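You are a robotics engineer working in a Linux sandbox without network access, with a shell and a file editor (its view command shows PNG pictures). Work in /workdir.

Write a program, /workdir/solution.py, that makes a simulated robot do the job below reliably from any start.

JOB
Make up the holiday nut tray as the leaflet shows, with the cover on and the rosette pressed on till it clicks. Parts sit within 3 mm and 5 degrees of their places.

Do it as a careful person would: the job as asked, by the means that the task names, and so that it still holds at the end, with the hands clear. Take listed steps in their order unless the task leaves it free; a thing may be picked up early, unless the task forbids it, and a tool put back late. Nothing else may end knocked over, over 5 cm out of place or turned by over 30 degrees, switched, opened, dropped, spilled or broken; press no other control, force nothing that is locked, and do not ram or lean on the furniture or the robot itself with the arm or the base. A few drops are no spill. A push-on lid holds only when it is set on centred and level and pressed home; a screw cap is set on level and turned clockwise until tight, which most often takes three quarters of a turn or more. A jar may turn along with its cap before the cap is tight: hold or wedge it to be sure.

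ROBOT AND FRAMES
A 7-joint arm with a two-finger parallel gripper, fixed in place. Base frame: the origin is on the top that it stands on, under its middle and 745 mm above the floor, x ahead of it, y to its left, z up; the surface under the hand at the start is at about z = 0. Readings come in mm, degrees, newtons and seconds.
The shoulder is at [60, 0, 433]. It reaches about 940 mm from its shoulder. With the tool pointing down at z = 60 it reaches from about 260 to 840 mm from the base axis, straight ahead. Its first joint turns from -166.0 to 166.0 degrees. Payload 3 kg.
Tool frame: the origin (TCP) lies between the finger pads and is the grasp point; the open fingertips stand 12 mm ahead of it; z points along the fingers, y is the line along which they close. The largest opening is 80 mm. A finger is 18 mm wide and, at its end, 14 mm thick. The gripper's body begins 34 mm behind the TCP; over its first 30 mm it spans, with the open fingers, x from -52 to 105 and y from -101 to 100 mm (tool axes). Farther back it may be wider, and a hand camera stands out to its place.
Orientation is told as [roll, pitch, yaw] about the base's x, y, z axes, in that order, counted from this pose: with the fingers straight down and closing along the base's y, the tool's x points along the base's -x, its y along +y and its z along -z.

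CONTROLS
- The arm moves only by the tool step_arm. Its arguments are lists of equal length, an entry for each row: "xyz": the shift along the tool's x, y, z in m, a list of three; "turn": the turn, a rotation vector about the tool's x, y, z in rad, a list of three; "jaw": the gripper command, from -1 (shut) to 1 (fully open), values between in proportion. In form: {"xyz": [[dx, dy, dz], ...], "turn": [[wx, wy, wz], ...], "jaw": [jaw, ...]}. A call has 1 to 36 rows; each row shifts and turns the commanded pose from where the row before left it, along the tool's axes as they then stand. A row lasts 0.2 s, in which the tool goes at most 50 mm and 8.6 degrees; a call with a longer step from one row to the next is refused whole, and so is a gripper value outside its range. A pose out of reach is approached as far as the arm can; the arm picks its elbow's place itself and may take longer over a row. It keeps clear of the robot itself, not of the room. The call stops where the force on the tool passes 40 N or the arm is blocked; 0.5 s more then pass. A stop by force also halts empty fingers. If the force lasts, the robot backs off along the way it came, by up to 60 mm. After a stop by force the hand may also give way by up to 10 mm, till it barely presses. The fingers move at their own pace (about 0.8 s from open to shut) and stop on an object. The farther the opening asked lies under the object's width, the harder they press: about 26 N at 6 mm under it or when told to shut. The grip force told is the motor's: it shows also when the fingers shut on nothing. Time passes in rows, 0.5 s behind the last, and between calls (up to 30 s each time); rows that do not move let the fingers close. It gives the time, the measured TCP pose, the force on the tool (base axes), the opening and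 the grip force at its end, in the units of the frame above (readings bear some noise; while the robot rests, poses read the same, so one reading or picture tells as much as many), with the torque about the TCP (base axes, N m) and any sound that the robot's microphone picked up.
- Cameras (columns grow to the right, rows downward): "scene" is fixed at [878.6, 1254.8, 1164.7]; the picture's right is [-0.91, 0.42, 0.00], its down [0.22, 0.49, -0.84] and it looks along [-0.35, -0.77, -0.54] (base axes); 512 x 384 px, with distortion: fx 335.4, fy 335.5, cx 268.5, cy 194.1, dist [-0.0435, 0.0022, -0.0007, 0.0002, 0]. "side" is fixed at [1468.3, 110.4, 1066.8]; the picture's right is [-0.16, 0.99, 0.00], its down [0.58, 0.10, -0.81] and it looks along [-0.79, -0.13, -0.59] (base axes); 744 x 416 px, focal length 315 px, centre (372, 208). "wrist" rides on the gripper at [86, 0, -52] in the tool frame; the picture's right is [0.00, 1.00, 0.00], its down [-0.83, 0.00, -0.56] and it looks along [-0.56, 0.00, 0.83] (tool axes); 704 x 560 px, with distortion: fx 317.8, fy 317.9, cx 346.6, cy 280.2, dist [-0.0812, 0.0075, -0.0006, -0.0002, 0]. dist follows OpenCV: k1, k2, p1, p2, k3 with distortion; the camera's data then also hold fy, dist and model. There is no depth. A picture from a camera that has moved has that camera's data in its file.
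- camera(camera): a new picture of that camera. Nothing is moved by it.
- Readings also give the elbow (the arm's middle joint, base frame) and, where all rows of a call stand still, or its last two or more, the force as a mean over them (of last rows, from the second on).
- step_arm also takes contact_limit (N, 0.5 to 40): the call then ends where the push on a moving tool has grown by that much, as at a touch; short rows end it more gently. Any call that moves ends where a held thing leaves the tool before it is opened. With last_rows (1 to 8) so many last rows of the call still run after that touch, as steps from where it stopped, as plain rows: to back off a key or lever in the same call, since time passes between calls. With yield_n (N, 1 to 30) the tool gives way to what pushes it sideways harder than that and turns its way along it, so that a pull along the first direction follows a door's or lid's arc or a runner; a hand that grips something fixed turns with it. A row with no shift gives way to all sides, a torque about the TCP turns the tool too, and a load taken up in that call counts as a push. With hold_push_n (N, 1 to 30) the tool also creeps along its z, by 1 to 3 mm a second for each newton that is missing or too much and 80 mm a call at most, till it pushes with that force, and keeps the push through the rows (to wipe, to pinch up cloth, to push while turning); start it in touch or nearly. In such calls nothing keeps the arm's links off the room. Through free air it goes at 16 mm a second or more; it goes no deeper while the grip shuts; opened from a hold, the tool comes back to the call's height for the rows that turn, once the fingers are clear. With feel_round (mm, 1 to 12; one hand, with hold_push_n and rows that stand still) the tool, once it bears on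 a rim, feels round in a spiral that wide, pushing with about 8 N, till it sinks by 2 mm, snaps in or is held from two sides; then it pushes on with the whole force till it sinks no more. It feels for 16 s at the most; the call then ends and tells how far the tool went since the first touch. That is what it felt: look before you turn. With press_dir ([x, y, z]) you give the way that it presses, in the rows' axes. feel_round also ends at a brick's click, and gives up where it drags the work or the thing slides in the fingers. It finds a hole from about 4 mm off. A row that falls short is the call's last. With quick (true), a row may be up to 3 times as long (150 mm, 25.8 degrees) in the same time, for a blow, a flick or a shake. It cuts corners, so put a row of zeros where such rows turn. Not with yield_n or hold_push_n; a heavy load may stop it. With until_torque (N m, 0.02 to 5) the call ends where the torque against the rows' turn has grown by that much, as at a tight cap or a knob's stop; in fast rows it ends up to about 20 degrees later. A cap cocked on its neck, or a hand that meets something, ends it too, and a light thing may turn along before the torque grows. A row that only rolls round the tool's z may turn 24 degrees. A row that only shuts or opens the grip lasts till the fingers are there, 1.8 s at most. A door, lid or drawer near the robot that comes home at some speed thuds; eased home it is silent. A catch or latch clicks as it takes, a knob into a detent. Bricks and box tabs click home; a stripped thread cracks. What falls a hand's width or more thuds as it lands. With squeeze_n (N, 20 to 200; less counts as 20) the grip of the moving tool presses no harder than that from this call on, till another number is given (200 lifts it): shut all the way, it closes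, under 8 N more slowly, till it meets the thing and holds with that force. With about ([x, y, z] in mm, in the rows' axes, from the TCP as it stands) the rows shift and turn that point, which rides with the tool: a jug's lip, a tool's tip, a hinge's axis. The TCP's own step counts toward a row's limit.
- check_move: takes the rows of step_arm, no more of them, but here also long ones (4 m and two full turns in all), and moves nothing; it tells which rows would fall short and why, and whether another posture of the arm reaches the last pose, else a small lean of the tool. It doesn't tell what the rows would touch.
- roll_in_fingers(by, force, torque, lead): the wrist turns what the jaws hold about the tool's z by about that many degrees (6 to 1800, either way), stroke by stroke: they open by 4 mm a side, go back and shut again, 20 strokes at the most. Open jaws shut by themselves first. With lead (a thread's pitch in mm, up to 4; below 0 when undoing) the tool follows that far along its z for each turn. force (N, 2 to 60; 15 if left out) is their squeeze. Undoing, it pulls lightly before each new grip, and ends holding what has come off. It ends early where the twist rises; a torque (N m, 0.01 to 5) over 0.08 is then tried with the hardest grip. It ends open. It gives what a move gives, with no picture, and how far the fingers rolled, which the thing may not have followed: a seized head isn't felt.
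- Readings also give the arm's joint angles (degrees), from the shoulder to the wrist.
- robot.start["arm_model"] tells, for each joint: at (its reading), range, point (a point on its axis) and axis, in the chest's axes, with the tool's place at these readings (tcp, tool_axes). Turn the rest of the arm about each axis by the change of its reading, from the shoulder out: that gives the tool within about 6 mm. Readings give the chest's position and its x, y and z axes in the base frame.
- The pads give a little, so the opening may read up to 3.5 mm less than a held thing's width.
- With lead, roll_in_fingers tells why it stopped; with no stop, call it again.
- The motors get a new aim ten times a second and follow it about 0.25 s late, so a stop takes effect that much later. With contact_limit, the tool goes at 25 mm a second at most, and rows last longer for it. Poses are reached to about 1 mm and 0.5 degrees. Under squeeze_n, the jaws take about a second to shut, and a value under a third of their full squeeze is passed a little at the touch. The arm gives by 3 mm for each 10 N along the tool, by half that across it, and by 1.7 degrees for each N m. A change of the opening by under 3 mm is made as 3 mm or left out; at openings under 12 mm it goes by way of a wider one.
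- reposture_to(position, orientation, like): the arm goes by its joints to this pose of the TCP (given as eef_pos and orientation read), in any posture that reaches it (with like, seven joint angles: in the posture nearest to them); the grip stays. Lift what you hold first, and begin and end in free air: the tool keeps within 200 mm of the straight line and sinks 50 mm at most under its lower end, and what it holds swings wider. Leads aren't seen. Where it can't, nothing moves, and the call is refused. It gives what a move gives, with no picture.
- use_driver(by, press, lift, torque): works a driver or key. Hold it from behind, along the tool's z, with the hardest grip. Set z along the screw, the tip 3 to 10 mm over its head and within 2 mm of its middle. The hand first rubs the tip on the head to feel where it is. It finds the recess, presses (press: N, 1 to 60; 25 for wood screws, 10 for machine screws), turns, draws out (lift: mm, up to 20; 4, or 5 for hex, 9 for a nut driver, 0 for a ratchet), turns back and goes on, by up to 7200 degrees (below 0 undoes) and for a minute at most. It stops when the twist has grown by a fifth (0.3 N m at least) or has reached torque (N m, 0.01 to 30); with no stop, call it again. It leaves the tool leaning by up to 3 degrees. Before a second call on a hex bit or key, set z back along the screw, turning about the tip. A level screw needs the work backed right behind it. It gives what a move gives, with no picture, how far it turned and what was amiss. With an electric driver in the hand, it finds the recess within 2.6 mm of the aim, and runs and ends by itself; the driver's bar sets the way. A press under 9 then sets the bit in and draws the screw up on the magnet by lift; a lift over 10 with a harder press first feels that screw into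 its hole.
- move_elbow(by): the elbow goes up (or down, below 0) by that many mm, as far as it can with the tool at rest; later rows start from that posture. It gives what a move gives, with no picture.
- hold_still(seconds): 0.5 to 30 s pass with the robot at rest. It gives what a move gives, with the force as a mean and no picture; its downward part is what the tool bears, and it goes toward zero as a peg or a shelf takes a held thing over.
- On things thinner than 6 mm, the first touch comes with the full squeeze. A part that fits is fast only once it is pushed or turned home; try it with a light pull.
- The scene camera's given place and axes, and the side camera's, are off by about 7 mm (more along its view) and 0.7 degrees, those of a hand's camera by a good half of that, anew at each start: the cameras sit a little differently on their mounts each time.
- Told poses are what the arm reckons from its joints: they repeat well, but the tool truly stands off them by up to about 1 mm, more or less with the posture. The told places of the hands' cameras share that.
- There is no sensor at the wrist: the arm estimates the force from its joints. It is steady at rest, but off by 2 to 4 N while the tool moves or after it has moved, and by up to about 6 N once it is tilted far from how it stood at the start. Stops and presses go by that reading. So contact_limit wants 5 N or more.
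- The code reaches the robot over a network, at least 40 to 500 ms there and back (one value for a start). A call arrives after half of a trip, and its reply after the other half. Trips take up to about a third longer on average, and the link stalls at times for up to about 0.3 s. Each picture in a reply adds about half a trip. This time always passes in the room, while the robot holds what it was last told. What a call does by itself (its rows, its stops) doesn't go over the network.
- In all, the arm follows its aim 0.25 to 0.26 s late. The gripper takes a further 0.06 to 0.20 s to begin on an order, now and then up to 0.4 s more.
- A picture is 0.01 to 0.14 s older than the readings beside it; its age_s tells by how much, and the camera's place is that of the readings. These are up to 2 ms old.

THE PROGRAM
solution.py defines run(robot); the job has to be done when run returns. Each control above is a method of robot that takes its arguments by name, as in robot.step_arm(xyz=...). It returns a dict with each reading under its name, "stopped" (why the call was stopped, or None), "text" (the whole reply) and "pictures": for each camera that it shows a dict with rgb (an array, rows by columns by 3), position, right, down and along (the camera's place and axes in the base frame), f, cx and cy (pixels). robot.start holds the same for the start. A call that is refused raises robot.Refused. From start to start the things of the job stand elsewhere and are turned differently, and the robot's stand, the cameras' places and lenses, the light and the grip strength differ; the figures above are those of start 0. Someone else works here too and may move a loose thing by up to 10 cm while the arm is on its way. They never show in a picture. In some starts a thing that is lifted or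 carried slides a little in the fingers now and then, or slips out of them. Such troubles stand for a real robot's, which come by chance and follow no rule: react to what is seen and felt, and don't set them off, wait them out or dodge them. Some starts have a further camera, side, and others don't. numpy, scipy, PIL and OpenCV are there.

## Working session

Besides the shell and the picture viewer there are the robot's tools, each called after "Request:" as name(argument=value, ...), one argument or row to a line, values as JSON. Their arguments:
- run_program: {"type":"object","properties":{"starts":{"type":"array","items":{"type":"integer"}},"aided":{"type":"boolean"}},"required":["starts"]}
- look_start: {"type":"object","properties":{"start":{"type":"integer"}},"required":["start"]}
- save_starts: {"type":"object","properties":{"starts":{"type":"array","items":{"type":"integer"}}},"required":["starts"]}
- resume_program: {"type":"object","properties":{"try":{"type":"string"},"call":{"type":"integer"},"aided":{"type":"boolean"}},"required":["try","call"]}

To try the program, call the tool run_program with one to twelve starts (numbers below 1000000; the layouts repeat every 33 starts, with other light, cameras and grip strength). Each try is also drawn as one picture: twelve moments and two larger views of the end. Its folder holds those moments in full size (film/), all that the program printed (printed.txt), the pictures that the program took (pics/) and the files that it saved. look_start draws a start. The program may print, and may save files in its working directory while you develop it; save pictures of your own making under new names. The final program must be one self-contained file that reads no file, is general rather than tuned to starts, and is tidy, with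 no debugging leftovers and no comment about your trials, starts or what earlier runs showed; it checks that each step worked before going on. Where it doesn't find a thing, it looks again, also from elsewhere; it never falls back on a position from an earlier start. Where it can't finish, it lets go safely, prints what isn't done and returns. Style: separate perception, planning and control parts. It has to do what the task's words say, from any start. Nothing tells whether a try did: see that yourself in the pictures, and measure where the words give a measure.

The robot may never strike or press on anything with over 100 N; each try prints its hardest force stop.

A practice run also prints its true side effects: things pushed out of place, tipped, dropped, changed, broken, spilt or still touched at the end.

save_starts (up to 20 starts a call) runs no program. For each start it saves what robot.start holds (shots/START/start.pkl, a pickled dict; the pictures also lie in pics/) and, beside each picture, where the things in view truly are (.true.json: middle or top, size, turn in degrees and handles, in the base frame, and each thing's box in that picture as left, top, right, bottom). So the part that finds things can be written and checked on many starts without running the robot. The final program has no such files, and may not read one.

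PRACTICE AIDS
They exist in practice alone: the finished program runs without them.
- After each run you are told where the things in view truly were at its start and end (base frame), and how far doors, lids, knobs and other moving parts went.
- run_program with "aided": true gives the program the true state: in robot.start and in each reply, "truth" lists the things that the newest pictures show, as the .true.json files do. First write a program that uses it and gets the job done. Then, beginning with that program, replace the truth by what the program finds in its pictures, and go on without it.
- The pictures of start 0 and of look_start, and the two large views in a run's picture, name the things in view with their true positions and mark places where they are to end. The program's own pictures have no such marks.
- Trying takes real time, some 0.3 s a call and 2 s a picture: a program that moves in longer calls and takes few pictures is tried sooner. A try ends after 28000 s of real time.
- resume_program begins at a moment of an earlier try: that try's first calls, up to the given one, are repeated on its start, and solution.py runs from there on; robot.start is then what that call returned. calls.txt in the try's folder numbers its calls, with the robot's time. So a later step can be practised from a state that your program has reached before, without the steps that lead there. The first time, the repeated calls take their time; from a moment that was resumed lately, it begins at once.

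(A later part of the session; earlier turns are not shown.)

```bash
cd /workdir && wc -l src/* && ls runs | tail -5
```

```text
   289 src/00_head.py
   323 src/10_vision.py
   322 src/20_detect.py
   182 src/25_eyes.py
   417 src/30_planning.py
    99 src/40_control.py
   507 src/50_job.py
  2139 total
019_start37
019_start40
019_start47
019_start50
019_start52
```

```bash
cd /workdir && cat src/00_head.py src/40_control.py
```

```text
"""Makes up the holiday nut tray as its leaflet shows.

The file has five parts: the parts' shapes, perception (wrist camera), planning,
control, and the job's steps. Lengths are in mm and angles in degrees. A pose is
a 4x4 matrix; a part's own frame has its origin in the middle of its foot and z up.
"""
import collections
import functools
import itertools

import cv2
import numpy as np
from scipy import ndimage
from scipy.spatial.transform import Rotation

# =============================================================================
# The parts and the robot
# =============================================================================

# The leaflet's three rows of cups, which run along the long dividers.
CUP_ROWS = (("red", "blue", "green"), ("white", "purple", "white"), ("green", "blue", "red"))

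TRAY_SLAB = (111.0, 100.5)          # half sizes of the marble slab
TRAY_OUTSIDE = (104.7, 94.1)        # and of the wooden frame on it
TRAY_INSIDE = (95.8, 85.3)
TRAY_FLOOR, TRAY_TOP = 14.0, 36.0
CELL = (64.0, 57.0)

DIVIDER_LENGTH = {"long": 198.2, "short": 177.5}
DIVIDER_HEIGHT, DIVIDER_THICKNESS = 22.0, 3.0
BOARD_TOP = 8.0

CUP_RADIUS, CUP_HEIGHT, CUP_MOUTH = 23.7, 38.0, 20.3
CUP_PROFILE = ((19.4, 0), (21.8, 11), (23.2, 22), (CUP_RADIUS, CUP_HEIGHT))    # radius, height
COVER_HALF, COVER_HEIGHT = (108.3, 97.8), 44.3
KNOB_RADIUS, KNOB_TOP, PEG_RADIUS, PEG_TOP = 8.7, 60.0, 3.5, 67.0
ROSETTE_RADIUS, ROSETTE_HEIGHT = 21.0, 22.0
ROSETTE_PROFILE = ((20.4, 10), (20.4, 12.2), (13.8, 17), (8, 20.5), (3, ROSETTE_HEIGHT))     # its head
LEAFLET_SIZE, LEAFLET_LEAN = (420.0, 305.0), 30.0

SHOULDER = np.array([60.0, 0.0, 433.0])
BASE_PLATE = ((-215.0, 148.0), (-132.0, 132.0), (69.0, 101.0))
FULL_OPENING = 80.0
FINGERTIP = 12.0                    # how far the fingertips stand ahead of the TCP
UP = np.array([0.0, 0.0, 1.0])
HAND_DOWN = np.diag([-1.0, 1.0, -1.0, 1.0])


def name(thing):
    return f"{thing.variety} {thing.kind}".strip()


class Part:
    """A thing of the job: its kind, its variety (colour or length) and its pose."""

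    def __init__(self, kind, variety, pose):
        self.kind, self.variety, self.pose = kind, variety, pose
        self.placed = False

    def __str__(self):
        return name(self)

    @property
    def height(self):
        return {"tray": TRAY_TOP, "divider": DIVIDER_HEIGHT, "cup": CUP_HEIGHT,
                "cover": PEG_TOP, "rosette": ROSETTE_HEIGHT}[self.kind]

    @property
    def middle(self):
        return moved(self.pose, [0, 0, self.height / 2])

    @property
    def is_round(self):
        return self.kind in ("cup", "rosette")

    @property
    def has_fallen(self):
        return self.is_round and tilt(self.pose) > (25 if self.kind == "cup" else 10)


class Scene:
    """What is known of the table: the parts found so far and the leaflet's pose and width."""

    def __init__(self):
        self.parts, self.tray, self.leaflet = [], None, None
        self.free_spots = []            # level places from which a part has been taken

    def all(self, kind, variety):
        return [part for part in self.parts if (part.kind, part.variety) == (kind, variety)]

    def move(self, part, pose):
        """Gives a part a new pose. What has been placed goes along with the tray."""
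        if part is self.tray:
            for other in self.parts:
                if other.placed:
                    other.pose = pose @ inverse(part.pose) @ other.pose
        part.pose = pose


def shift(x=0.0, y=0.0, z=0.0):
    pose = np.eye(4)
    pose[:3, 3] = x, y, z
    return pose


def turn(x=0.0, y=0.0, z=0.0):
    """The turn given by a rotation vector in degrees."""
    pose = np.eye(4)
    pose[:3, :3] = cv2.Rodrigues(np.radians([x, y, z]).astype(float))[0]
    return pose


def inverse(pose):
    back = np.eye(4)
    back[:3, :3] = pose[:3, :3].T
    back[:3, 3] = -pose[:3, :3].T @ pose[:3, 3]
    return back


def moved(pose, points):
    return np.asarray(points, float) @ pose[:3, :3].T + pose[:3, 3]


def turn_vector(pose):
    return Rotation.from_matrix(pose[:3, :3]).as_rotvec(degrees=True)


def heading(vector):
    return np.degrees(np.arctan2(vector[1], vector[0]))


def tilt(pose):
    return np.degrees(np.arccos(np.clip(pose[2, 2], -1, 1)))


def wrapped(angle, low=-180.0):
    return (angle - low) % 360.0 + low


def length(vector):
    return np.linalg.norm(vector, axis=-1)


def unit(vector):
    return vector / np.maximum(length(vector), 1e-9)[..., None]


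def levelled(pose, z=0.0):
    return shift(*pose[:2, 3], z) @ turn(z=heading(pose[:3, 0]))


def tool_pose(position, yaw, pitch=0.0, roll=0.0):
    """A positive pitch swings the fingers toward the camera's side and raises the camera."""
    return shift(*position) @ turn(z=yaw) @ turn(y=pitch) @ turn(x=roll) @ HAND_DOWN


def tool_angles(pose):
    """Yaw, pitch and roll of a tool pose."""
    return Rotation.from_matrix((pose @ HAND_DOWN)[:3, :3]).as_euler("ZYX", degrees=True)


def blend(start, goal, share):
    """The pose that lies this share of the straight way from start to goal."""
    pose = start @ turn(*(share * turn_vector(inverse(start) @ goal)))
    pose[:3, 3] = start[:3, 3] + share * (goal[:3, 3] - start[:3, 3])
    return pose


Step = collections.namedtuple("Step", "kind variety seat")


def leaflet_steps():
    """The parts in the leaflet's order, each with its pose in the tray's frame."""
    steps = [Step("divider", "long", shift(0, side * CELL[1] / 2, TRAY_FLOOR)) for side in (1, -1)]
    steps += [Step("divider", "short", shift(side * CELL[0] / 2, 0, TRAY_FLOOR) @ turn(z=90))
              for side in (-1, 1)]
    steps += [Step("cup", colour, shift((column - 1) * CELL[0], (1 - row) * CELL[1], TRAY_FLOOR))
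              for row, colours in enumerate(CUP_ROWS) for column, colour in enumerate(colours)]
    return steps + [Step("cover", "", shift(z=TRAY_FLOOR)),
                    Step("rosette", "", shift(z=TRAY_FLOOR + KNOB_TOP))]


def ring(radius, z, count):
    angle = np.arange(count) * 2 * np.pi / count
    return np.c_[radius * np.cos(angle), radius * np.sin(angle), np.full(count, float(z))]


def segment(start, end, spacing):
    start, end = np.asarray(start, float), np.asarray(end, float)
    return np.linspace(start, end, max(2, int(length(end - start) / spacing) + 1))


def corners(half, z):
    return [(half[0], half[1], z), (-half[0], half[1], z), (-half[0], -half[1], z),
            (half[0], -half[1], z)]


def rectangle(half, z, spacing):
    loop = corners(half, z)
    return np.vstack([segment(loop[i - 1], loop[i], spacing) for i in range(4)])


def box_corners(boxes):
    return np.array([corner for box in boxes for corner in itertools.product(*box)])


def box_distance(boxes, points):
    """Each point's signed distance from the nearest of the boxes."""
    middles, halves = boxes.mean(axis=2), (boxes[..., 1] - boxes[..., 0]) / 2
    outside = [np.abs(points[:, i] - middles[:, [i]]) - halves[:, [i]] for i in range(3)]
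    inside = np.minimum(functools.reduce(np.maximum, outside), 0)
    return (np.sqrt(sum(np.maximum(side, 0) ** 2 for side in outside)) + inside).min(axis=0)


@functools.lru_cache(16)
def hand_boxes(opening):
    """The gripper as boxes (x, y, z ranges in the tool frame), the fingers first."""
    gap = opening / 2
    boxes = []
    for near, far, x, z in ((0, 14, 9, (-8, FINGERTIP)), (3, 21, 10, (-20, -8)),
                            (8, 27, 11, (-34, -20))):
        boxes += [((-x, x), (gap + near, gap + far), z), ((-x, x), (-gap - far, -gap - near), z)]
    boxes += [((-22, 22), (-101, 101), (-50, -34)), ((-32, 32), (-101, 101), (-105, -50)),
              ((-52, -22), (-18, 18), (-90, -43)), ((68, 117), (-23, 23), (-90, -38)),
              ((30, 90), (-10, 10), (-120, -65)), ((-52, 52), (-52, 52), (-290, -105))]
    return np.array(boxes, float)


def base_blocks():
    """The robot's plate and its column, each as points on its surface."""
    (x0, x1), (y0, y1), (z0, z1) = BASE_PLATE
    half, middle = np.array([x1 - x0, y1 - y0]) / 2, [(x0 + x1) / 2, 0, 0]
    plate = [rectangle(half, z, 8) + middle for z in (z0, (z0 + z1) / 2, z1)]
    plate += [rectangle(half - inset, z1, 12) + middle for inset in (15, 30, 45)]
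    column = [ring(75, z, 36) + [SHOULDER[0], 0, 0] for z in np.arange(z1, SHOULDER[2], 25)]
    return np.vstack(plate), np.vstack(column)


BASE_BLOCKS = base_blocks()


def part_blocks(part):
    """What of a part is not transparent, as convex sets of points in its own frame."""
    if part.kind == "tray":
        loops = np.array([corners(half, z) for half in (TRAY_OUTSIDE, TRAY_INSIDE)
                          for z in (TRAY_FLOOR, TRAY_TOP)])
        return [np.vstack([loops[:, i - 1], loops[:, i]]) for i in range(4)]
    if part.kind == "divider":
        return [box_corners(part_boxes(part))]
    profile = {"cup": CUP_PROFILE, "rosette": ROSETTE_PROFILE,
               "cover": ((KNOB_RADIUS, COVER_HEIGHT), (KNOB_RADIUS, PEG_TOP))}[part.kind]
    return [np.vstack([ring(radius, z, 20) for radius, z in profile])]


def part_boxes(part):
    """A part that can be carried, as boxes in its own frame."""
    if part.kind == "divider":
        half = DIVIDER_LENGTH[part.variety] / 2
        return np.array([((-half, half), (-1.5, 1.5), (0, DIVIDER_HEIGHT))])
    if part.kind == "cover":
        x, y = COVER_HALF
        return np.array([((-x, x), (-y, y), (0, COVER_HEIGHT))])
    radius = CUP_RADIUS if part.kind == "cup" else ROSETTE_RADIUS
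    wide, narrow = 0.92 * radius, 0.5 * radius
    return np.array([((-wide, wide), (-narrow, narrow), (0, part.height)),
                     ((-narrow, narrow), (-wide, wide), (0, part.height))])


def part_points(part):
    """Points on the surfaces of a part that the hand could touch, in the base frame."""
    if part.kind == "cup":
        points = [ring(CUP_RADIUS, 38, 24), ring(CUP_RADIUS, 24, 24), ring(21, 11, 20),
                  ring(19, 0, 20), ring(11, 38, 6), ring(9, 0, 5)]
    elif part.kind == "rosette":
        points = [ring(radius, z, 16) for radius, z in ((8, 0), *ROSETTE_PROFILE)]
    elif part.kind == "divider":
        half = DIVIDER_LENGTH[part.variety] / 2
        points = [segment((-half, 0, z), (half, 0, z), 6) for z in (0, 11, DIVIDER_HEIGHT)]
    elif part.kind == "tray":
        points = [rectangle(TRAY_OUTSIDE, TRAY_TOP, 6), rectangle(TRAY_INSIDE, TRAY_TOP, 6),
                  rectangle(TRAY_OUTSIDE, 24, 8), rectangle(TRAY_SLAB, TRAY_FLOOR, 8)]
        points += [rectangle(np.multiply(TRAY_INSIDE, share), TRAY_FLOOR, 12)
                   for share in np.linspace(0.1, 0.9, 7)]
    else:
        points = [rectangle(COVER_HALF, z, 8) for z in (0, 22, COVER_HEIGHT)]
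        points += [rectangle(np.multiply(COVER_HALF, share), COVER_HEIGHT, 11)
                   for share in np.linspace(0.12, 0.89, 8)]
        points += [ring(KNOB_RADIUS, KNOB_TOP, 10), ring(PEG_RADIUS, PEG_TOP, 3)]
    return moved(part.pose, np.vstack(points))
# =============================================================================
# Control
# =============================================================================

MAX_ROWS = 36
PRESS_FORCE = 29.0


class Arm:
    """Moves the tool through poses and keeps track of the commanded pose."""

    def __init__(self, robot):
        self.robot, self.state = robot, robot.start
        self.aim = self.pose
        self.linkage = Linkage(robot.start, self.pose)
        self.opening = FULL_OPENING
        self.snaps = 0                  # how many clicks have been heard

    @property
    def pose(self):
        roll, pitch, yaw = self.state["orientation"]
        return tool_pose(self.state["eef_pos"], yaw, pitch, roll)

    @property
    def gap(self):
        return self.state["finger_gap"]

    @property
    def posture(self):
        return np.array(self.state["joint angles"])

    @property
    def twist(self):
        """How far the upper arm or the forearm has wound itself from the upright posture."""
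        return max(1.3 * abs(self.posture[2]), abs(self.posture[4]))

    def rows(self, poses):
        steps = [inverse(a) @ b for a, b in zip([self.aim] + poses, poses)]
        return dict(xyz=[(step[:3, 3] / 1000).tolist() for step in steps],
                    turn=[np.radians(turn_vector(step)).tolist() for step in steps],
                    jaw=[2 * self.opening / FULL_OPENING - 1] * len(steps))

    def reaches(self, poses):
        """Whether the arm can follow these poses from where it stands."""
        try:
            reply = self.robot.check_move(**self.rows(poses))
        except self.robot.Refused:
            return False
        return "fall short" not in reply["text"]

    def follow(self, poses, **options):
        """Runs one row for each pose. True if the tool got to the last one unstopped."""
        for first in range(0, len(poses), MAX_ROWS):
            chunk = poses[first:first + MAX_ROWS]
            self.state = self.robot.step_arm(**self.rows(chunk), **options)
            self.snaps += "snap" in str(self.state.get("heard"))
            miss = inverse(chunk[-1]) @ self.pose
            if self.state["stopped"] or length(miss[:3, 3]) > 5 or length(turn_vector(miss)) > 3:
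                self.aim = self.pose
                return False
            self.aim = blend(chunk[-1], self.pose, 0.15)
        return True

    def straight(self, goal, step=40.0, **options):
        return self.follow(paced([self.aim, goal], step), **options)

    def set_opening(self, opening, **options):
        self.opening = float(np.clip(opening, 0, FULL_OPENING))
        self.follow([self.aim], **options)

    def trim(self, goal):
        """Brings the measured pose as close to the goal as the joints resolve."""
        for _ in range(2):
            miss = inverse(self.pose) @ goal
            if length((goal - self.pose)[:2, 3]) < 0.7 and length(turn_vector(miss)) < 0.45:
                break
            if not self.straight(self.aim @ blend(np.eye(4), miss, 0.7)):
                return
        self.aim = goal

    def press(self, **options):
        """Presses straight down, firmly enough for a push fit."""
        self.follow([self.aim] * 10, hold_push_n=PRESS_FORCE, press_dir=(-UP @ self.aim[:3, :3]).tolist(),
                    **options)
        self.aim = self.pose

    def take_posture(self, posture):
        """Goes by the joints to this posture. True if it got there."""
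        pose = self.linkage.tool(posture)
        try:
            self.state = self.robot.reposture_to(position=pose[:3, 3].tolist(), like=posture.tolist(),
                                                 orientation=tool_angles(pose)[::-1].tolist())
        except self.robot.Refused:
            return False
        self.aim = self.pose
        return not self.state["stopped"]

    def picture(self):
        return self.robot.camera(camera="wrist")["pictures"]["wrist"]
```

```bash
cd /workdir && cat src/50_job.py
```

```text
# =============================================================================
# The job
# =============================================================================

ATTEMPTS = 14
CUP_TOLERANCE = 2.5                 # how far a cup may look to be off the middle of its cell
IN_ITS_CELL = 9.0                   # and how far when it still stands in the cell
SEAT_TOLERANCE = 5.0                # the other parts' seats guide them, so they are home or far off
SAFE_TIPS = 60.0                    # fingertips above this height pass over the small parts


class Setback(Exception):
    """Something did not work, and is to be tried again."""


class Job:
    """Carries out the leaflet's steps and checks each of them."""

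    def __init__(self, robot):
        self.arm, self.scene = Arm(robot), Scene()
        self.camera = Camera(robot.start["pictures"]["wrist"], self.arm.pose)
        self.eyes = Eyes(self.camera, self.scene)
        self.steps = leaflet_steps()
        self.fitted = {}                # the number of a step: the part that is in its seat
        self.held = self.hold = None    # the part in the hand, and its pose in the tool frame
        self.came_by = []               # the poses by which it was lifted
        self.taken = None               # the part that was taken for the present step
        self.dropped = False            # whether that one has yet to be looked for
        self.clicked = False            # whether the part that was seated last has clicked
        self.failed_grips = []

    # ---- moving ------------------------------------------------------------

    def move(self, poses, **options):
        """Follows the poses. False if the arm stopped short."""
        arrived = self.arm.follow(poses, **options)
        self.check_grip()
        return arrived

    def check_grip(self):
        """Notes where the held part is now; a setback if it is no longer in the fingers."""
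        part = self.held
        if part is not None:
            part.pose = self.arm.pose @ self.hold
            if self.arm.gap < HANDLING[part.kind].least or "left" in str(self.arm.state["stopped"]):
                self.held, self.dropped = None, True
                part.pose = levelled(part.pose, BOARD_TOP)
                raise Setback(f"the {part} slipped out of the fingers")

    def straight(self, goal, step=30.0, **options):
        return self.move(paced([self.arm.aim, goal], step), **options)

    def travel(self, goal):
        """Goes to a pose by a way that touches nothing. False if there is none."""
        obstacles = Obstacles(self.scene, [self.held])
        found = ways(self.arm.aim, goal, obstacles, self.arm.opening, self.held, self.hold)
        for poses in itertools.islice(found, 3):
            if self.arm.reaches(thinned(poses, 30)):
                if self.move(paced(poses, 45 if self.held is None else 28) + [goal]):
                    return True
                if self.arm.state["stopped"]:
                    raise Setback(f"the arm was stopped: {self.arm.state['stopped']}")
                return length(self.arm.pose[:3, 3] - goal[:3, 3]) < 10
        return False

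    def rise(self):
        """Takes the hand, and what it holds, straight up out from among the parts."""
        if self.held is not None:
            goal = raised(self.held, self.arm.aim, self.hold, CARRY_BOTTOM + 25)
        else:
            goal = shift(z=max(0.0, 130 - self.arm.aim[2, 3])) @ self.arm.aim
        self.straight(goal, 15)

    def unwind(self, allowed=90):
        """Turns the arm upright if it has wound itself up by more than this. True if it did."""
        if self.held is not None or self.arm.twist < allowed:
            return False
        self.rise()
        found = unwinding_ways(self.arm.linkage, self.arm.posture, Obstacles(self.scene), self.arm.opening)
        for lifted, upright in itertools.islice(found, 4):
            if self.arm.take_posture(lifted):
                return self.arm.take_posture(upright)
        return False

    # ---- looking -----------------------------------------------------------

    def look(self):
        return View(self.camera, self.arm.picture(), self.arm.gap)

    def look_at(self, target, swivel, distance=290.0, pitch=12.0):
        """A list with a view of the target from this side, or none if that is out of reach."""
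        obstacles = Obstacles(self.scene, [self.held])
        for pose in view_poses(target, swivel, self.camera.mount, distance, pitch):
            if obstacles.way_clearance([pose], self.arm.opening, self.held, self.hold) > 15 \
                    and self.travel(pose):
                return [self.look()]
        return self.look_at(target, swivel, distance, pitch) if self.unwind(45) else []

    def survey(self, further=0):
        poses = survey_poses(further)
        self.unwind()
        self.straight(shift(z=max(0.0, poses[0][2, 3] - self.arm.aim[2, 3])) @ self.arm.aim, 45)
        return [self.look() for pose in poses if self.travel(pose)]

    def get_bearings(self):
        """Finds the tray, the leaflet, the camera's true seat and then all the parts."""
        views = []
        for further in range(3):
            views += self.survey(further)
            sights = [(view, view.clear()) for view in views]
            self.scene.leaflet = find_leaflet(sights)
            if self.scene.tray is None:
                views += self.study_tray(sights)
            if self.scene.tray is not None and self.eyes.take_stock(views):
                return
        if self.scene.tray is None:
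            raise Setback("the tray was not found")

    def study_tray(self, sights):
        """Finds the tray and calibrates the camera on it. Gives the views taken for that."""
        pose = find_tray(sights, WORK_AREA)
        if pose is None:
            return []
        tray = Part("tray", "", facing_leaflet(pose, self.scene.leaflet))
        self.scene.parts.append(tray)
        close = [view for swivel in (185, 100, 15, -70) for view in self.look_at(tray.middle, swivel)]
        wide = [view for view, _ in showing(sights, tray.middle, 60)]
        if calibrate(self.camera, close, wide, tray):
            self.scene.tray = tray
            balance_white(self.camera, close, tray)
            for view in close + [view for view, _ in sights]:
                view.maps.clear()
            self.scene.leaflet = find_leaflet([(view, view.clear()) for view, _ in sights])
        else:
            self.scene.parts.remove(tray)
        return close

    def locate(self, part, view):
        """Makes sure where a part is. True if this view told that, False if it took a search."""
        if self.eyes.track(part, [view]) or self.eyes.recognise(part, [view], area_round(part.middle, 200)):
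            return True
        print(f"The {part} is not where it was; looking for it.")
        self.search(part)
        return False

    def search(self, part):
        """Looks for a part round its last place from several sides, then all over the table."""
        spot, views = part.middle, []
        for swivels in ((180, 90, 0), (-70, 135)):
            views += [view for swivel in swivels for view in self.look_at(spot, swivel, 290)]
            if self.eyes.recognise(part, views, area_round(spot, 200)):
                return
        if self.held is not None or not self.eyes.recognise(part, self.survey(1), WORK_AREA):
            raise Setback(f"the {part} was not found")

    # ---- taking a part -----------------------------------------------------

    def seat(self, step):
        """Where the step's part belongs. The rosette goes on the cover's peg as that stands."""
        if step.kind == "rosette":
            return self.scene.all("cover", "")[0].pose @ shift(z=KNOB_TOP)
        return self.scene.tray.pose @ step.seat

    def first_reachable(self, plans):
        refused = list(self.failed_grips)
        for plan in sorted(plans, key=lambda plan: plan.cost):
            if len(refused) < 25 and not any(is_alike(plan.tool, other) for other in refused):
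                if self.arm.reaches(rehearsal(self.arm.aim, plan)):
                    return plan
                refused.append(plan.tool)
        return None

    def direct_plan(self, step, parts):
        return self.first_reachable(plan for part in parts if not part.has_fallen for plan in pick_plans(
            self.scene, part, self.seat(step), self.arm.aim, self.camera.mount))

    def plan(self, step, parts):
        """The best way that the arm can follow to bring one of these parts to its seat.

        Where there is none, it is a way to stand one of them on a free spot first.
        """
        plan = self.direct_plan(step, parts)
        if plan is None and not all(part.has_fallen for part in parts) and self.unwind(30):
            plan = self.direct_plan(step, parts)
        plan = plan or self.first_reachable(
            plan for part in parts for plan in aside_plans(self.scene, part, self.arm.aim))
        if plan is None:
            self.failed_grips = []
            if not self.unwind(30) and not self.make_room(60):
                self.search(parts[0])
            raise Setback(f"no way was found to take the {name(step)}")
        return plan

    def approach(self, step):
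        """Brings the hand in front of a part for this step and gives the plan to take it."""
        if self.dropped:
            self.search(self.taken)
            self.dropped = False
        parts = [part for part in self.scene.all(step.kind, step.variety)
                 if not part.placed and self.taken in (None, part)]
        if not parts:
            self.eyes.take_stock(self.survey(1))
            raise Setback(f"no {name(step)} was at hand")
        self.unwind()
        plan, standoff = self.plan(step, parts), shift(z=-HANDLING[step.kind].standoff)
        for _ in range(4):
            self.arm.opening = plan.opening
            if not self.travel(plan.tool @ standoff):
                self.failed_grips.append(plan.tool)
                break
            view = self.look()
            in_view = self.locate(plan.part, view)
            if in_view:
                self.eyes.check_neighbours(plan.part, view)
            plan = self.plan(step, [plan.part])
            change = inverse(self.arm.aim) @ plan.tool @ standoff
            if in_view and length(change[:3, 3]) < 30 and length(turn_vector(change)) < 25:
                return plan
        raise Setback(f"the hand did not get to the {plan.part}")

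    def reach_in(self, plan):
        """Feels the way to the plan's grip. Gives by how much the fingers were stopped short of it."""
        self.arm.opening = plan.opening
        near = plan.tool @ shift(z=-np.clip(SAFE_TIPS + FINGERTIP - plan.tool[2, 3], 26, 55))
        close = plan.tool @ shift(z=-10)
        last_step = 1.2 if tips_height(plan.tool, plan.opening) < BOARD_TOP + 3 else 3
        self.move(paced([self.arm.aim, plan.tool @ shift(z=-0.8 * HANDLING[plan.part.kind].standoff), near], 25))
        if self.move(paced([self.arm.aim, close], 3) + paced([close, plan.tool], last_step), contact_limit=7):
            return 0.0
        short = length(self.arm.pose[:3, 3] - plan.tool[:3, 3])
        if short > (7 if plan.part.kind == "rosette" and not plan.aside else 3):
            self.failed_grips.append(plan.tool)
            self.straight(near, 15)
            raise Setback(f"the fingers met something on the way to the {plan.part}")
        self.straight(shift(z=0.7) @ self.arm.aim)
        return short

    def grip(self, plan):
        """Shuts the fingers on the plan's part and gives its pose in the tool frame."""
        handling, hold = HANDLING[plan.part.kind], inverse(plan.grip)
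        hold[[0, 2], 3] += (inverse(self.arm.pose) @ plan.tool)[[0, 2], 3]
        self.arm.set_opening(0, squeeze_n=handling.squeeze)
        if not handling.least < self.arm.gap < handling.release - 6:
            self.failed_grips.append(plan.tool)
            self.arm.set_opening(plan.opening)
            raise Setback(f"the fingers did not close on the {plan.part}")
        return hold

    def pick(self, step):
        """Takes a part for this step and lifts it. True if this grip is fit to seat it with."""
        plan = self.approach(step)
        part, short = plan.part, self.reach_in(plan)
        self.hold = self.grip(plan)
        if self.taken is None and part.kind != "rosette" and tilt(part.pose) < 3 and part.pose[2, 3] < 11:
            self.scene.free_spots.append(part.pose[:3, 3])
        self.held = self.taken = part
        way = lifting_way(part, self.arm.aim, self.hold, self.arm.gap, Obstacles(self.scene, [part]))
        self.came_by = [pose @ self.hold for pose in [self.arm.aim, *way]]
        for pose in way:
            if not self.straight(pose, 12):
                raise Setback(f"the {part} did not come up freely")
        return not plan.aside and short < 3

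    def stand_aside(self):
        """Lets the held part go on a free spot, from where it is taken again."""
        part = self.held
        options = landings(landing_poses(self.scene, part), part, self.arm.pose) if part.is_round else []
        for _, release in options[:4]:
            if self.travel(shift(z=55) @ release) and self.arm.reaches([release]):
                break
        else:
            return self.put_back()
        if self.straight(shift(z=10) @ release, 3, contact_limit=7):
            self.straight(shift(z=-2) @ release, 1.5, contact_limit=6)
        self.release(HANDLING[part.kind].openings[0])
        self.dropped = tilt(part.pose) > 25
        if not self.dropped:
            part.pose = levelled(part.pose, part_points(part)[:, 2].min())
        self.straight(self.arm.aim @ shift(z=-RETREAT), 12)
        self.rise()

    # ---- putting it in its seat --------------------------------------------

    def hover(self, step):
        """Brings the held part over its seat and gives the pose that it is to have there."""
        part = self.held
        base = self.scene.all("cover", "")[0] if step.kind == "rosette" else self.scene.tray
        measured = False
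        for _ in range(5):
            options = placings(part, inverse(self.hold), self.seat(step), Obstacles(self.scene, [part]))
            options.sort(key=lambda o: o[0] + 3 * swing(self.arm.aim, o[1] @ inverse(self.hold)))
            for _, target in options[:8]:
                over = target @ shift(z=HOVER[step.kind]) @ inverse(self.hold)
                change = inverse(self.arm.aim) @ over
                if measured and length(change[:3, 3]) < 12 and length(turn_vector(change)) < 12:
                    return target
                if self.travel(over):
                    break
            else:
                break
            view = self.look()
            self.measure_hold(view)
            if part.kind == "cover" and not self.eyes.track(base, [view]):
                self.put_back()
                self.locate(base, self.look())
                raise Setback("the tray had moved")
            measured = self.locate(base, view)
        raise Setback(f"the {part} could not be brought over its place")

    def measure_hold(self, view):
        part = self.held
        fit = self.eyes.in_hand(part, view)
        if fit.quality < 0.7 * GOOD_FIT[part.kind]:
            print(f"The {part} does not show clearly in the fingers.")
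        else:
            change = motion_of(inverse(part.pose) @ fit.pose)
            if part.kind == "divider":
                change *= [1, 0, 1, 0, 1, 0]    # the pads keep it in their plane
            part.pose = part.pose @ motion(change)
            self.hold = inverse(self.arm.pose) @ part.pose

    def place(self, step):
        """Puts the held part into its seat and lets go."""
        part, snaps = self.held, self.arm.snaps
        target = self.hover(step)
        first, *middle, last = [target @ pose @ inverse(self.hold) for pose in entry_way(part)]
        self.straight(first, 12, contact_limit=8)
        self.arm.trim(first)
        if step.kind == "rosette":
            self.straight(middle[0], 1.5, contact_limit=6)
            if self.arm.snaps == snaps:
                self.arm.press(feel_round=5)
                self.check_grip()
        elif step.kind == "divider":
            if not self.straight(middle[0], 3, contact_limit=10):
                middle[1] = shift(z=(self.arm.aim - middle[0])[2, 3]) @ middle[1]
            self.straight(middle[1], 2)
            if self.move(paced([self.arm.aim, *middle[2:]], 3), contact_limit=12):
                self.straight(last, 1.3, contact_limit=9)
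        elif self.straight(middle[0], 3, contact_limit=7):
            self.straight(last, 1.3, contact_limit=7)
        self.clicked = self.arm.snaps > snaps
        if (inverse(target) @ part.pose)[2, 3] > (9 if step.kind == "divider" else 4) and not self.clicked:
            raise Setback(f"the {part} caught on the way into its place")
        self.release(HANDLING[step.kind].release)
        part.pose = target
        self.straight(self.arm.aim @ shift(z=-RETREAT), 12)

    def press_home(self, rosette):
        """Presses on the top of a rosette that sits on its peg and has not clicked."""
        top, snaps = moved(rosette.pose, (ROSETTE_HEIGHT + FINGERTIP) * UP), self.arm.snaps
        touch = tool_pose(top, tool_angles(self.arm.aim)[0])
        self.arm.opening = 0
        if self.travel(shift(z=25) @ touch):
            self.straight(shift(z=-4) @ touch, 1.5, contact_limit=6)
            self.arm.press()
            self.rise()
        self.clicked = self.arm.snaps > snaps

    def release(self, opening):
        self.held = None
        self.arm.set_opening(opening)

    def put_back(self):
        """Sets the held part down where it was taken from."""
        part, hold = self.held, self.hold
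        way = [pose @ inverse(hold) for pose in reversed(self.came_by)]
        if self.travel(way[0]):
            self.move(paced([self.arm.aim, *way[1:], shift(z=-3) @ way[-1]], 3), contact_limit=7)
        else:
            self.straight(shift(z=-part_points(part)[:, 2].min()) @ self.arm.aim, 3, contact_limit=7)
        self.release(HANDLING[part.kind].release)
        self.rise()

    def inspect(self, part, step):
        """Looks how far a part that was let go is off its seat; at a divider from the side."""
        swivel, errors = polar(self.arm.aim)[3], []
        if part.kind == "divider":
            swivels = *sorted((swivel + 75, swivel - 75), key=lambda other: abs(other - 60)), swivel
        else:
            swivels = swivel, swivel + (50 if swivel < 60 else -50), 150, 30
        for other in swivels:
            views = self.look_at(part.middle, other, 160 if part.is_round else 230,
                                 -4 if part.kind == "divider" else 8)
            if views and self.locate(self.scene.tray, views[0]):
                errors.append(self.eyes.seat_error(part, self.seat(step), views))
                if len(errors) == 2 or errors[0] < (IN_ITS_CELL if part.kind == "cup" else SEAT_TOLERANCE):
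                    break
        return min(errors, default=np.inf)

    def nudge(self, cup, step):
        """Slides a cup that stands in its cell to the middle of it. False if there is no way to."""
        self.unwind()
        plan = self.direct_plan(step, [cup])
        if plan is None:
            return False
        self.arm.opening = plan.opening
        if not self.travel(plan.tool @ shift(z=-RETREAT)):
            return False
        self.reach_in(plan)
        hold = self.grip(plan)
        goal = shift(*(self.seat(step) - self.arm.pose @ hold)[:2, 3], 0.4) @ self.arm.pose
        self.straight(goal, 1.5)
        self.arm.trim(goal)
        cup.pose = levelled(self.arm.pose @ hold, TRAY_FLOOR)
        self.release(HANDLING["cup"].release)
        self.straight(self.arm.aim @ shift(z=-RETREAT), 12)
        return True

    def settle(self, part, step):
        """Whether a part that was let go is in its seat. A cup that is a little off is put right."""
        error = self.inspect(part, step)
        if part.kind != "cup":
            return error < SEAT_TOLERANCE
        for wanted in (1.6, 1.9, 2.2):
            if wanted < error < IN_ITS_CELL and self.nudge(part, step):
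                error = self.inspect(part, step)
        return error < CUP_TOLERANCE

    # ---- the whole job -----------------------------------------------------

    def make_room(self, farthest):
        """Draws the tray away from the robot's base, if it stands too close. True if it did."""
        tray = self.scene.tray
        for touch, pull in itertools.islice(towing_plans(self.scene, farthest), 6):
            self.unwind()
            start, end = shift(*(-8 * unit(pull))) @ touch, shift(*pull) @ touch
            self.arm.opening = TOWING_OPENING
            if self.travel(start @ shift(z=-80)) and self.arm.reaches([start, end]):
                before = tray.middle
                if not self.locate(tray, self.look()) or length(tray.middle - before) > 4:
                    return self.make_room(farthest)
                if self.straight(start @ shift(z=-20), 8, contact_limit=7) \
                        and self.straight(start, 2.5, contact_limit=7):
                    self.straight(end, 1.5)
                    self.scene.move(tray, shift(*(self.arm.pose - touch)[:2, 3]) @ tray.pose)
                    self.straight(shift(*(-5 * unit(pull))) @ self.arm.aim, 5)
                self.rise()
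                self.locate(tray, self.look())
                return True
        return False

    def carry_out(self, number, in_tray=None):
        """Does a step of the leaflet. A part that is in the tray already is checked first."""
        step, tries_with_grip = self.steps[number], 2
        self.taken, self.failed_grips = in_tray, []
        for _ in range(ATTEMPTS):
            try:
                if in_tray is None:
                    if self.held is None:
                        tries_with_grip = 2 if self.pick(step) else 0
                    if not tries_with_grip:
                        self.stand_aside()
                        continue
                    tries_with_grip -= 1
                    self.place(step)
                part, in_tray = self.taken, None
                part.placed = False
                if self.settle(part, step):
                    part.placed, self.fitted[number] = True, part
                    return
                print(f"The {part} does not sit right.")
            except Setback as setback:
                print(f"Step {number + 1}: {setback}.")
                self.rise()
        raise Setback(f"the {name(step)} could not be put in its place")

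    def review_cups(self):
        """Looks over the filled tray, and puts right any cup that has shifted."""
        tray = self.scene.tray
        views = self.look_at(tray.middle, 150, 220, 20) + self.look_at(tray.middle, 60, 220, 20)
        if views and self.locate(tray, views[-1]):
            doubtful = [number for number, part in self.fitted.items() if part.kind == "cup"
                        and self.eyes.seat_error(part, self.seat(self.steps[number]), views) > CUP_TOLERANCE - 0.3]
            for number in doubtful:
                self.carry_out(number, self.fitted.pop(number))

    def do_all(self):
        self.get_bearings()
        self.make_room(40)
        for number, step in enumerate(self.steps):
            if step.kind == "cover":
                self.review_cups()
            self.carry_out(number)
        for _ in range(3):
            if not self.clicked:
                self.press_home(self.fitted[number])
        if not self.clicked:
            del self.fitted[number]
            raise Setback("the rosette is on its peg but did not click")

    def withdraw(self):
        """Puts back what is still held and takes the hand clear."""
        if self.held is not None:
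            self.put_back()
        self.straight(shift(z=max(0.0, 220 - self.arm.aim[2, 3])) @ self.arm.aim)


def run(robot):
    job = Job(robot)
    try:
        job.do_all()
    except (Setback, robot.Refused) as setback:
        print(f"Stopping: {setback}.")
    job.withdraw()
    left = [name(step) for number, step in enumerate(job.steps) if number not in job.fitted]
    print("Not done: " + ", ".join(left) + "." if left else "The tray is made up.")
```

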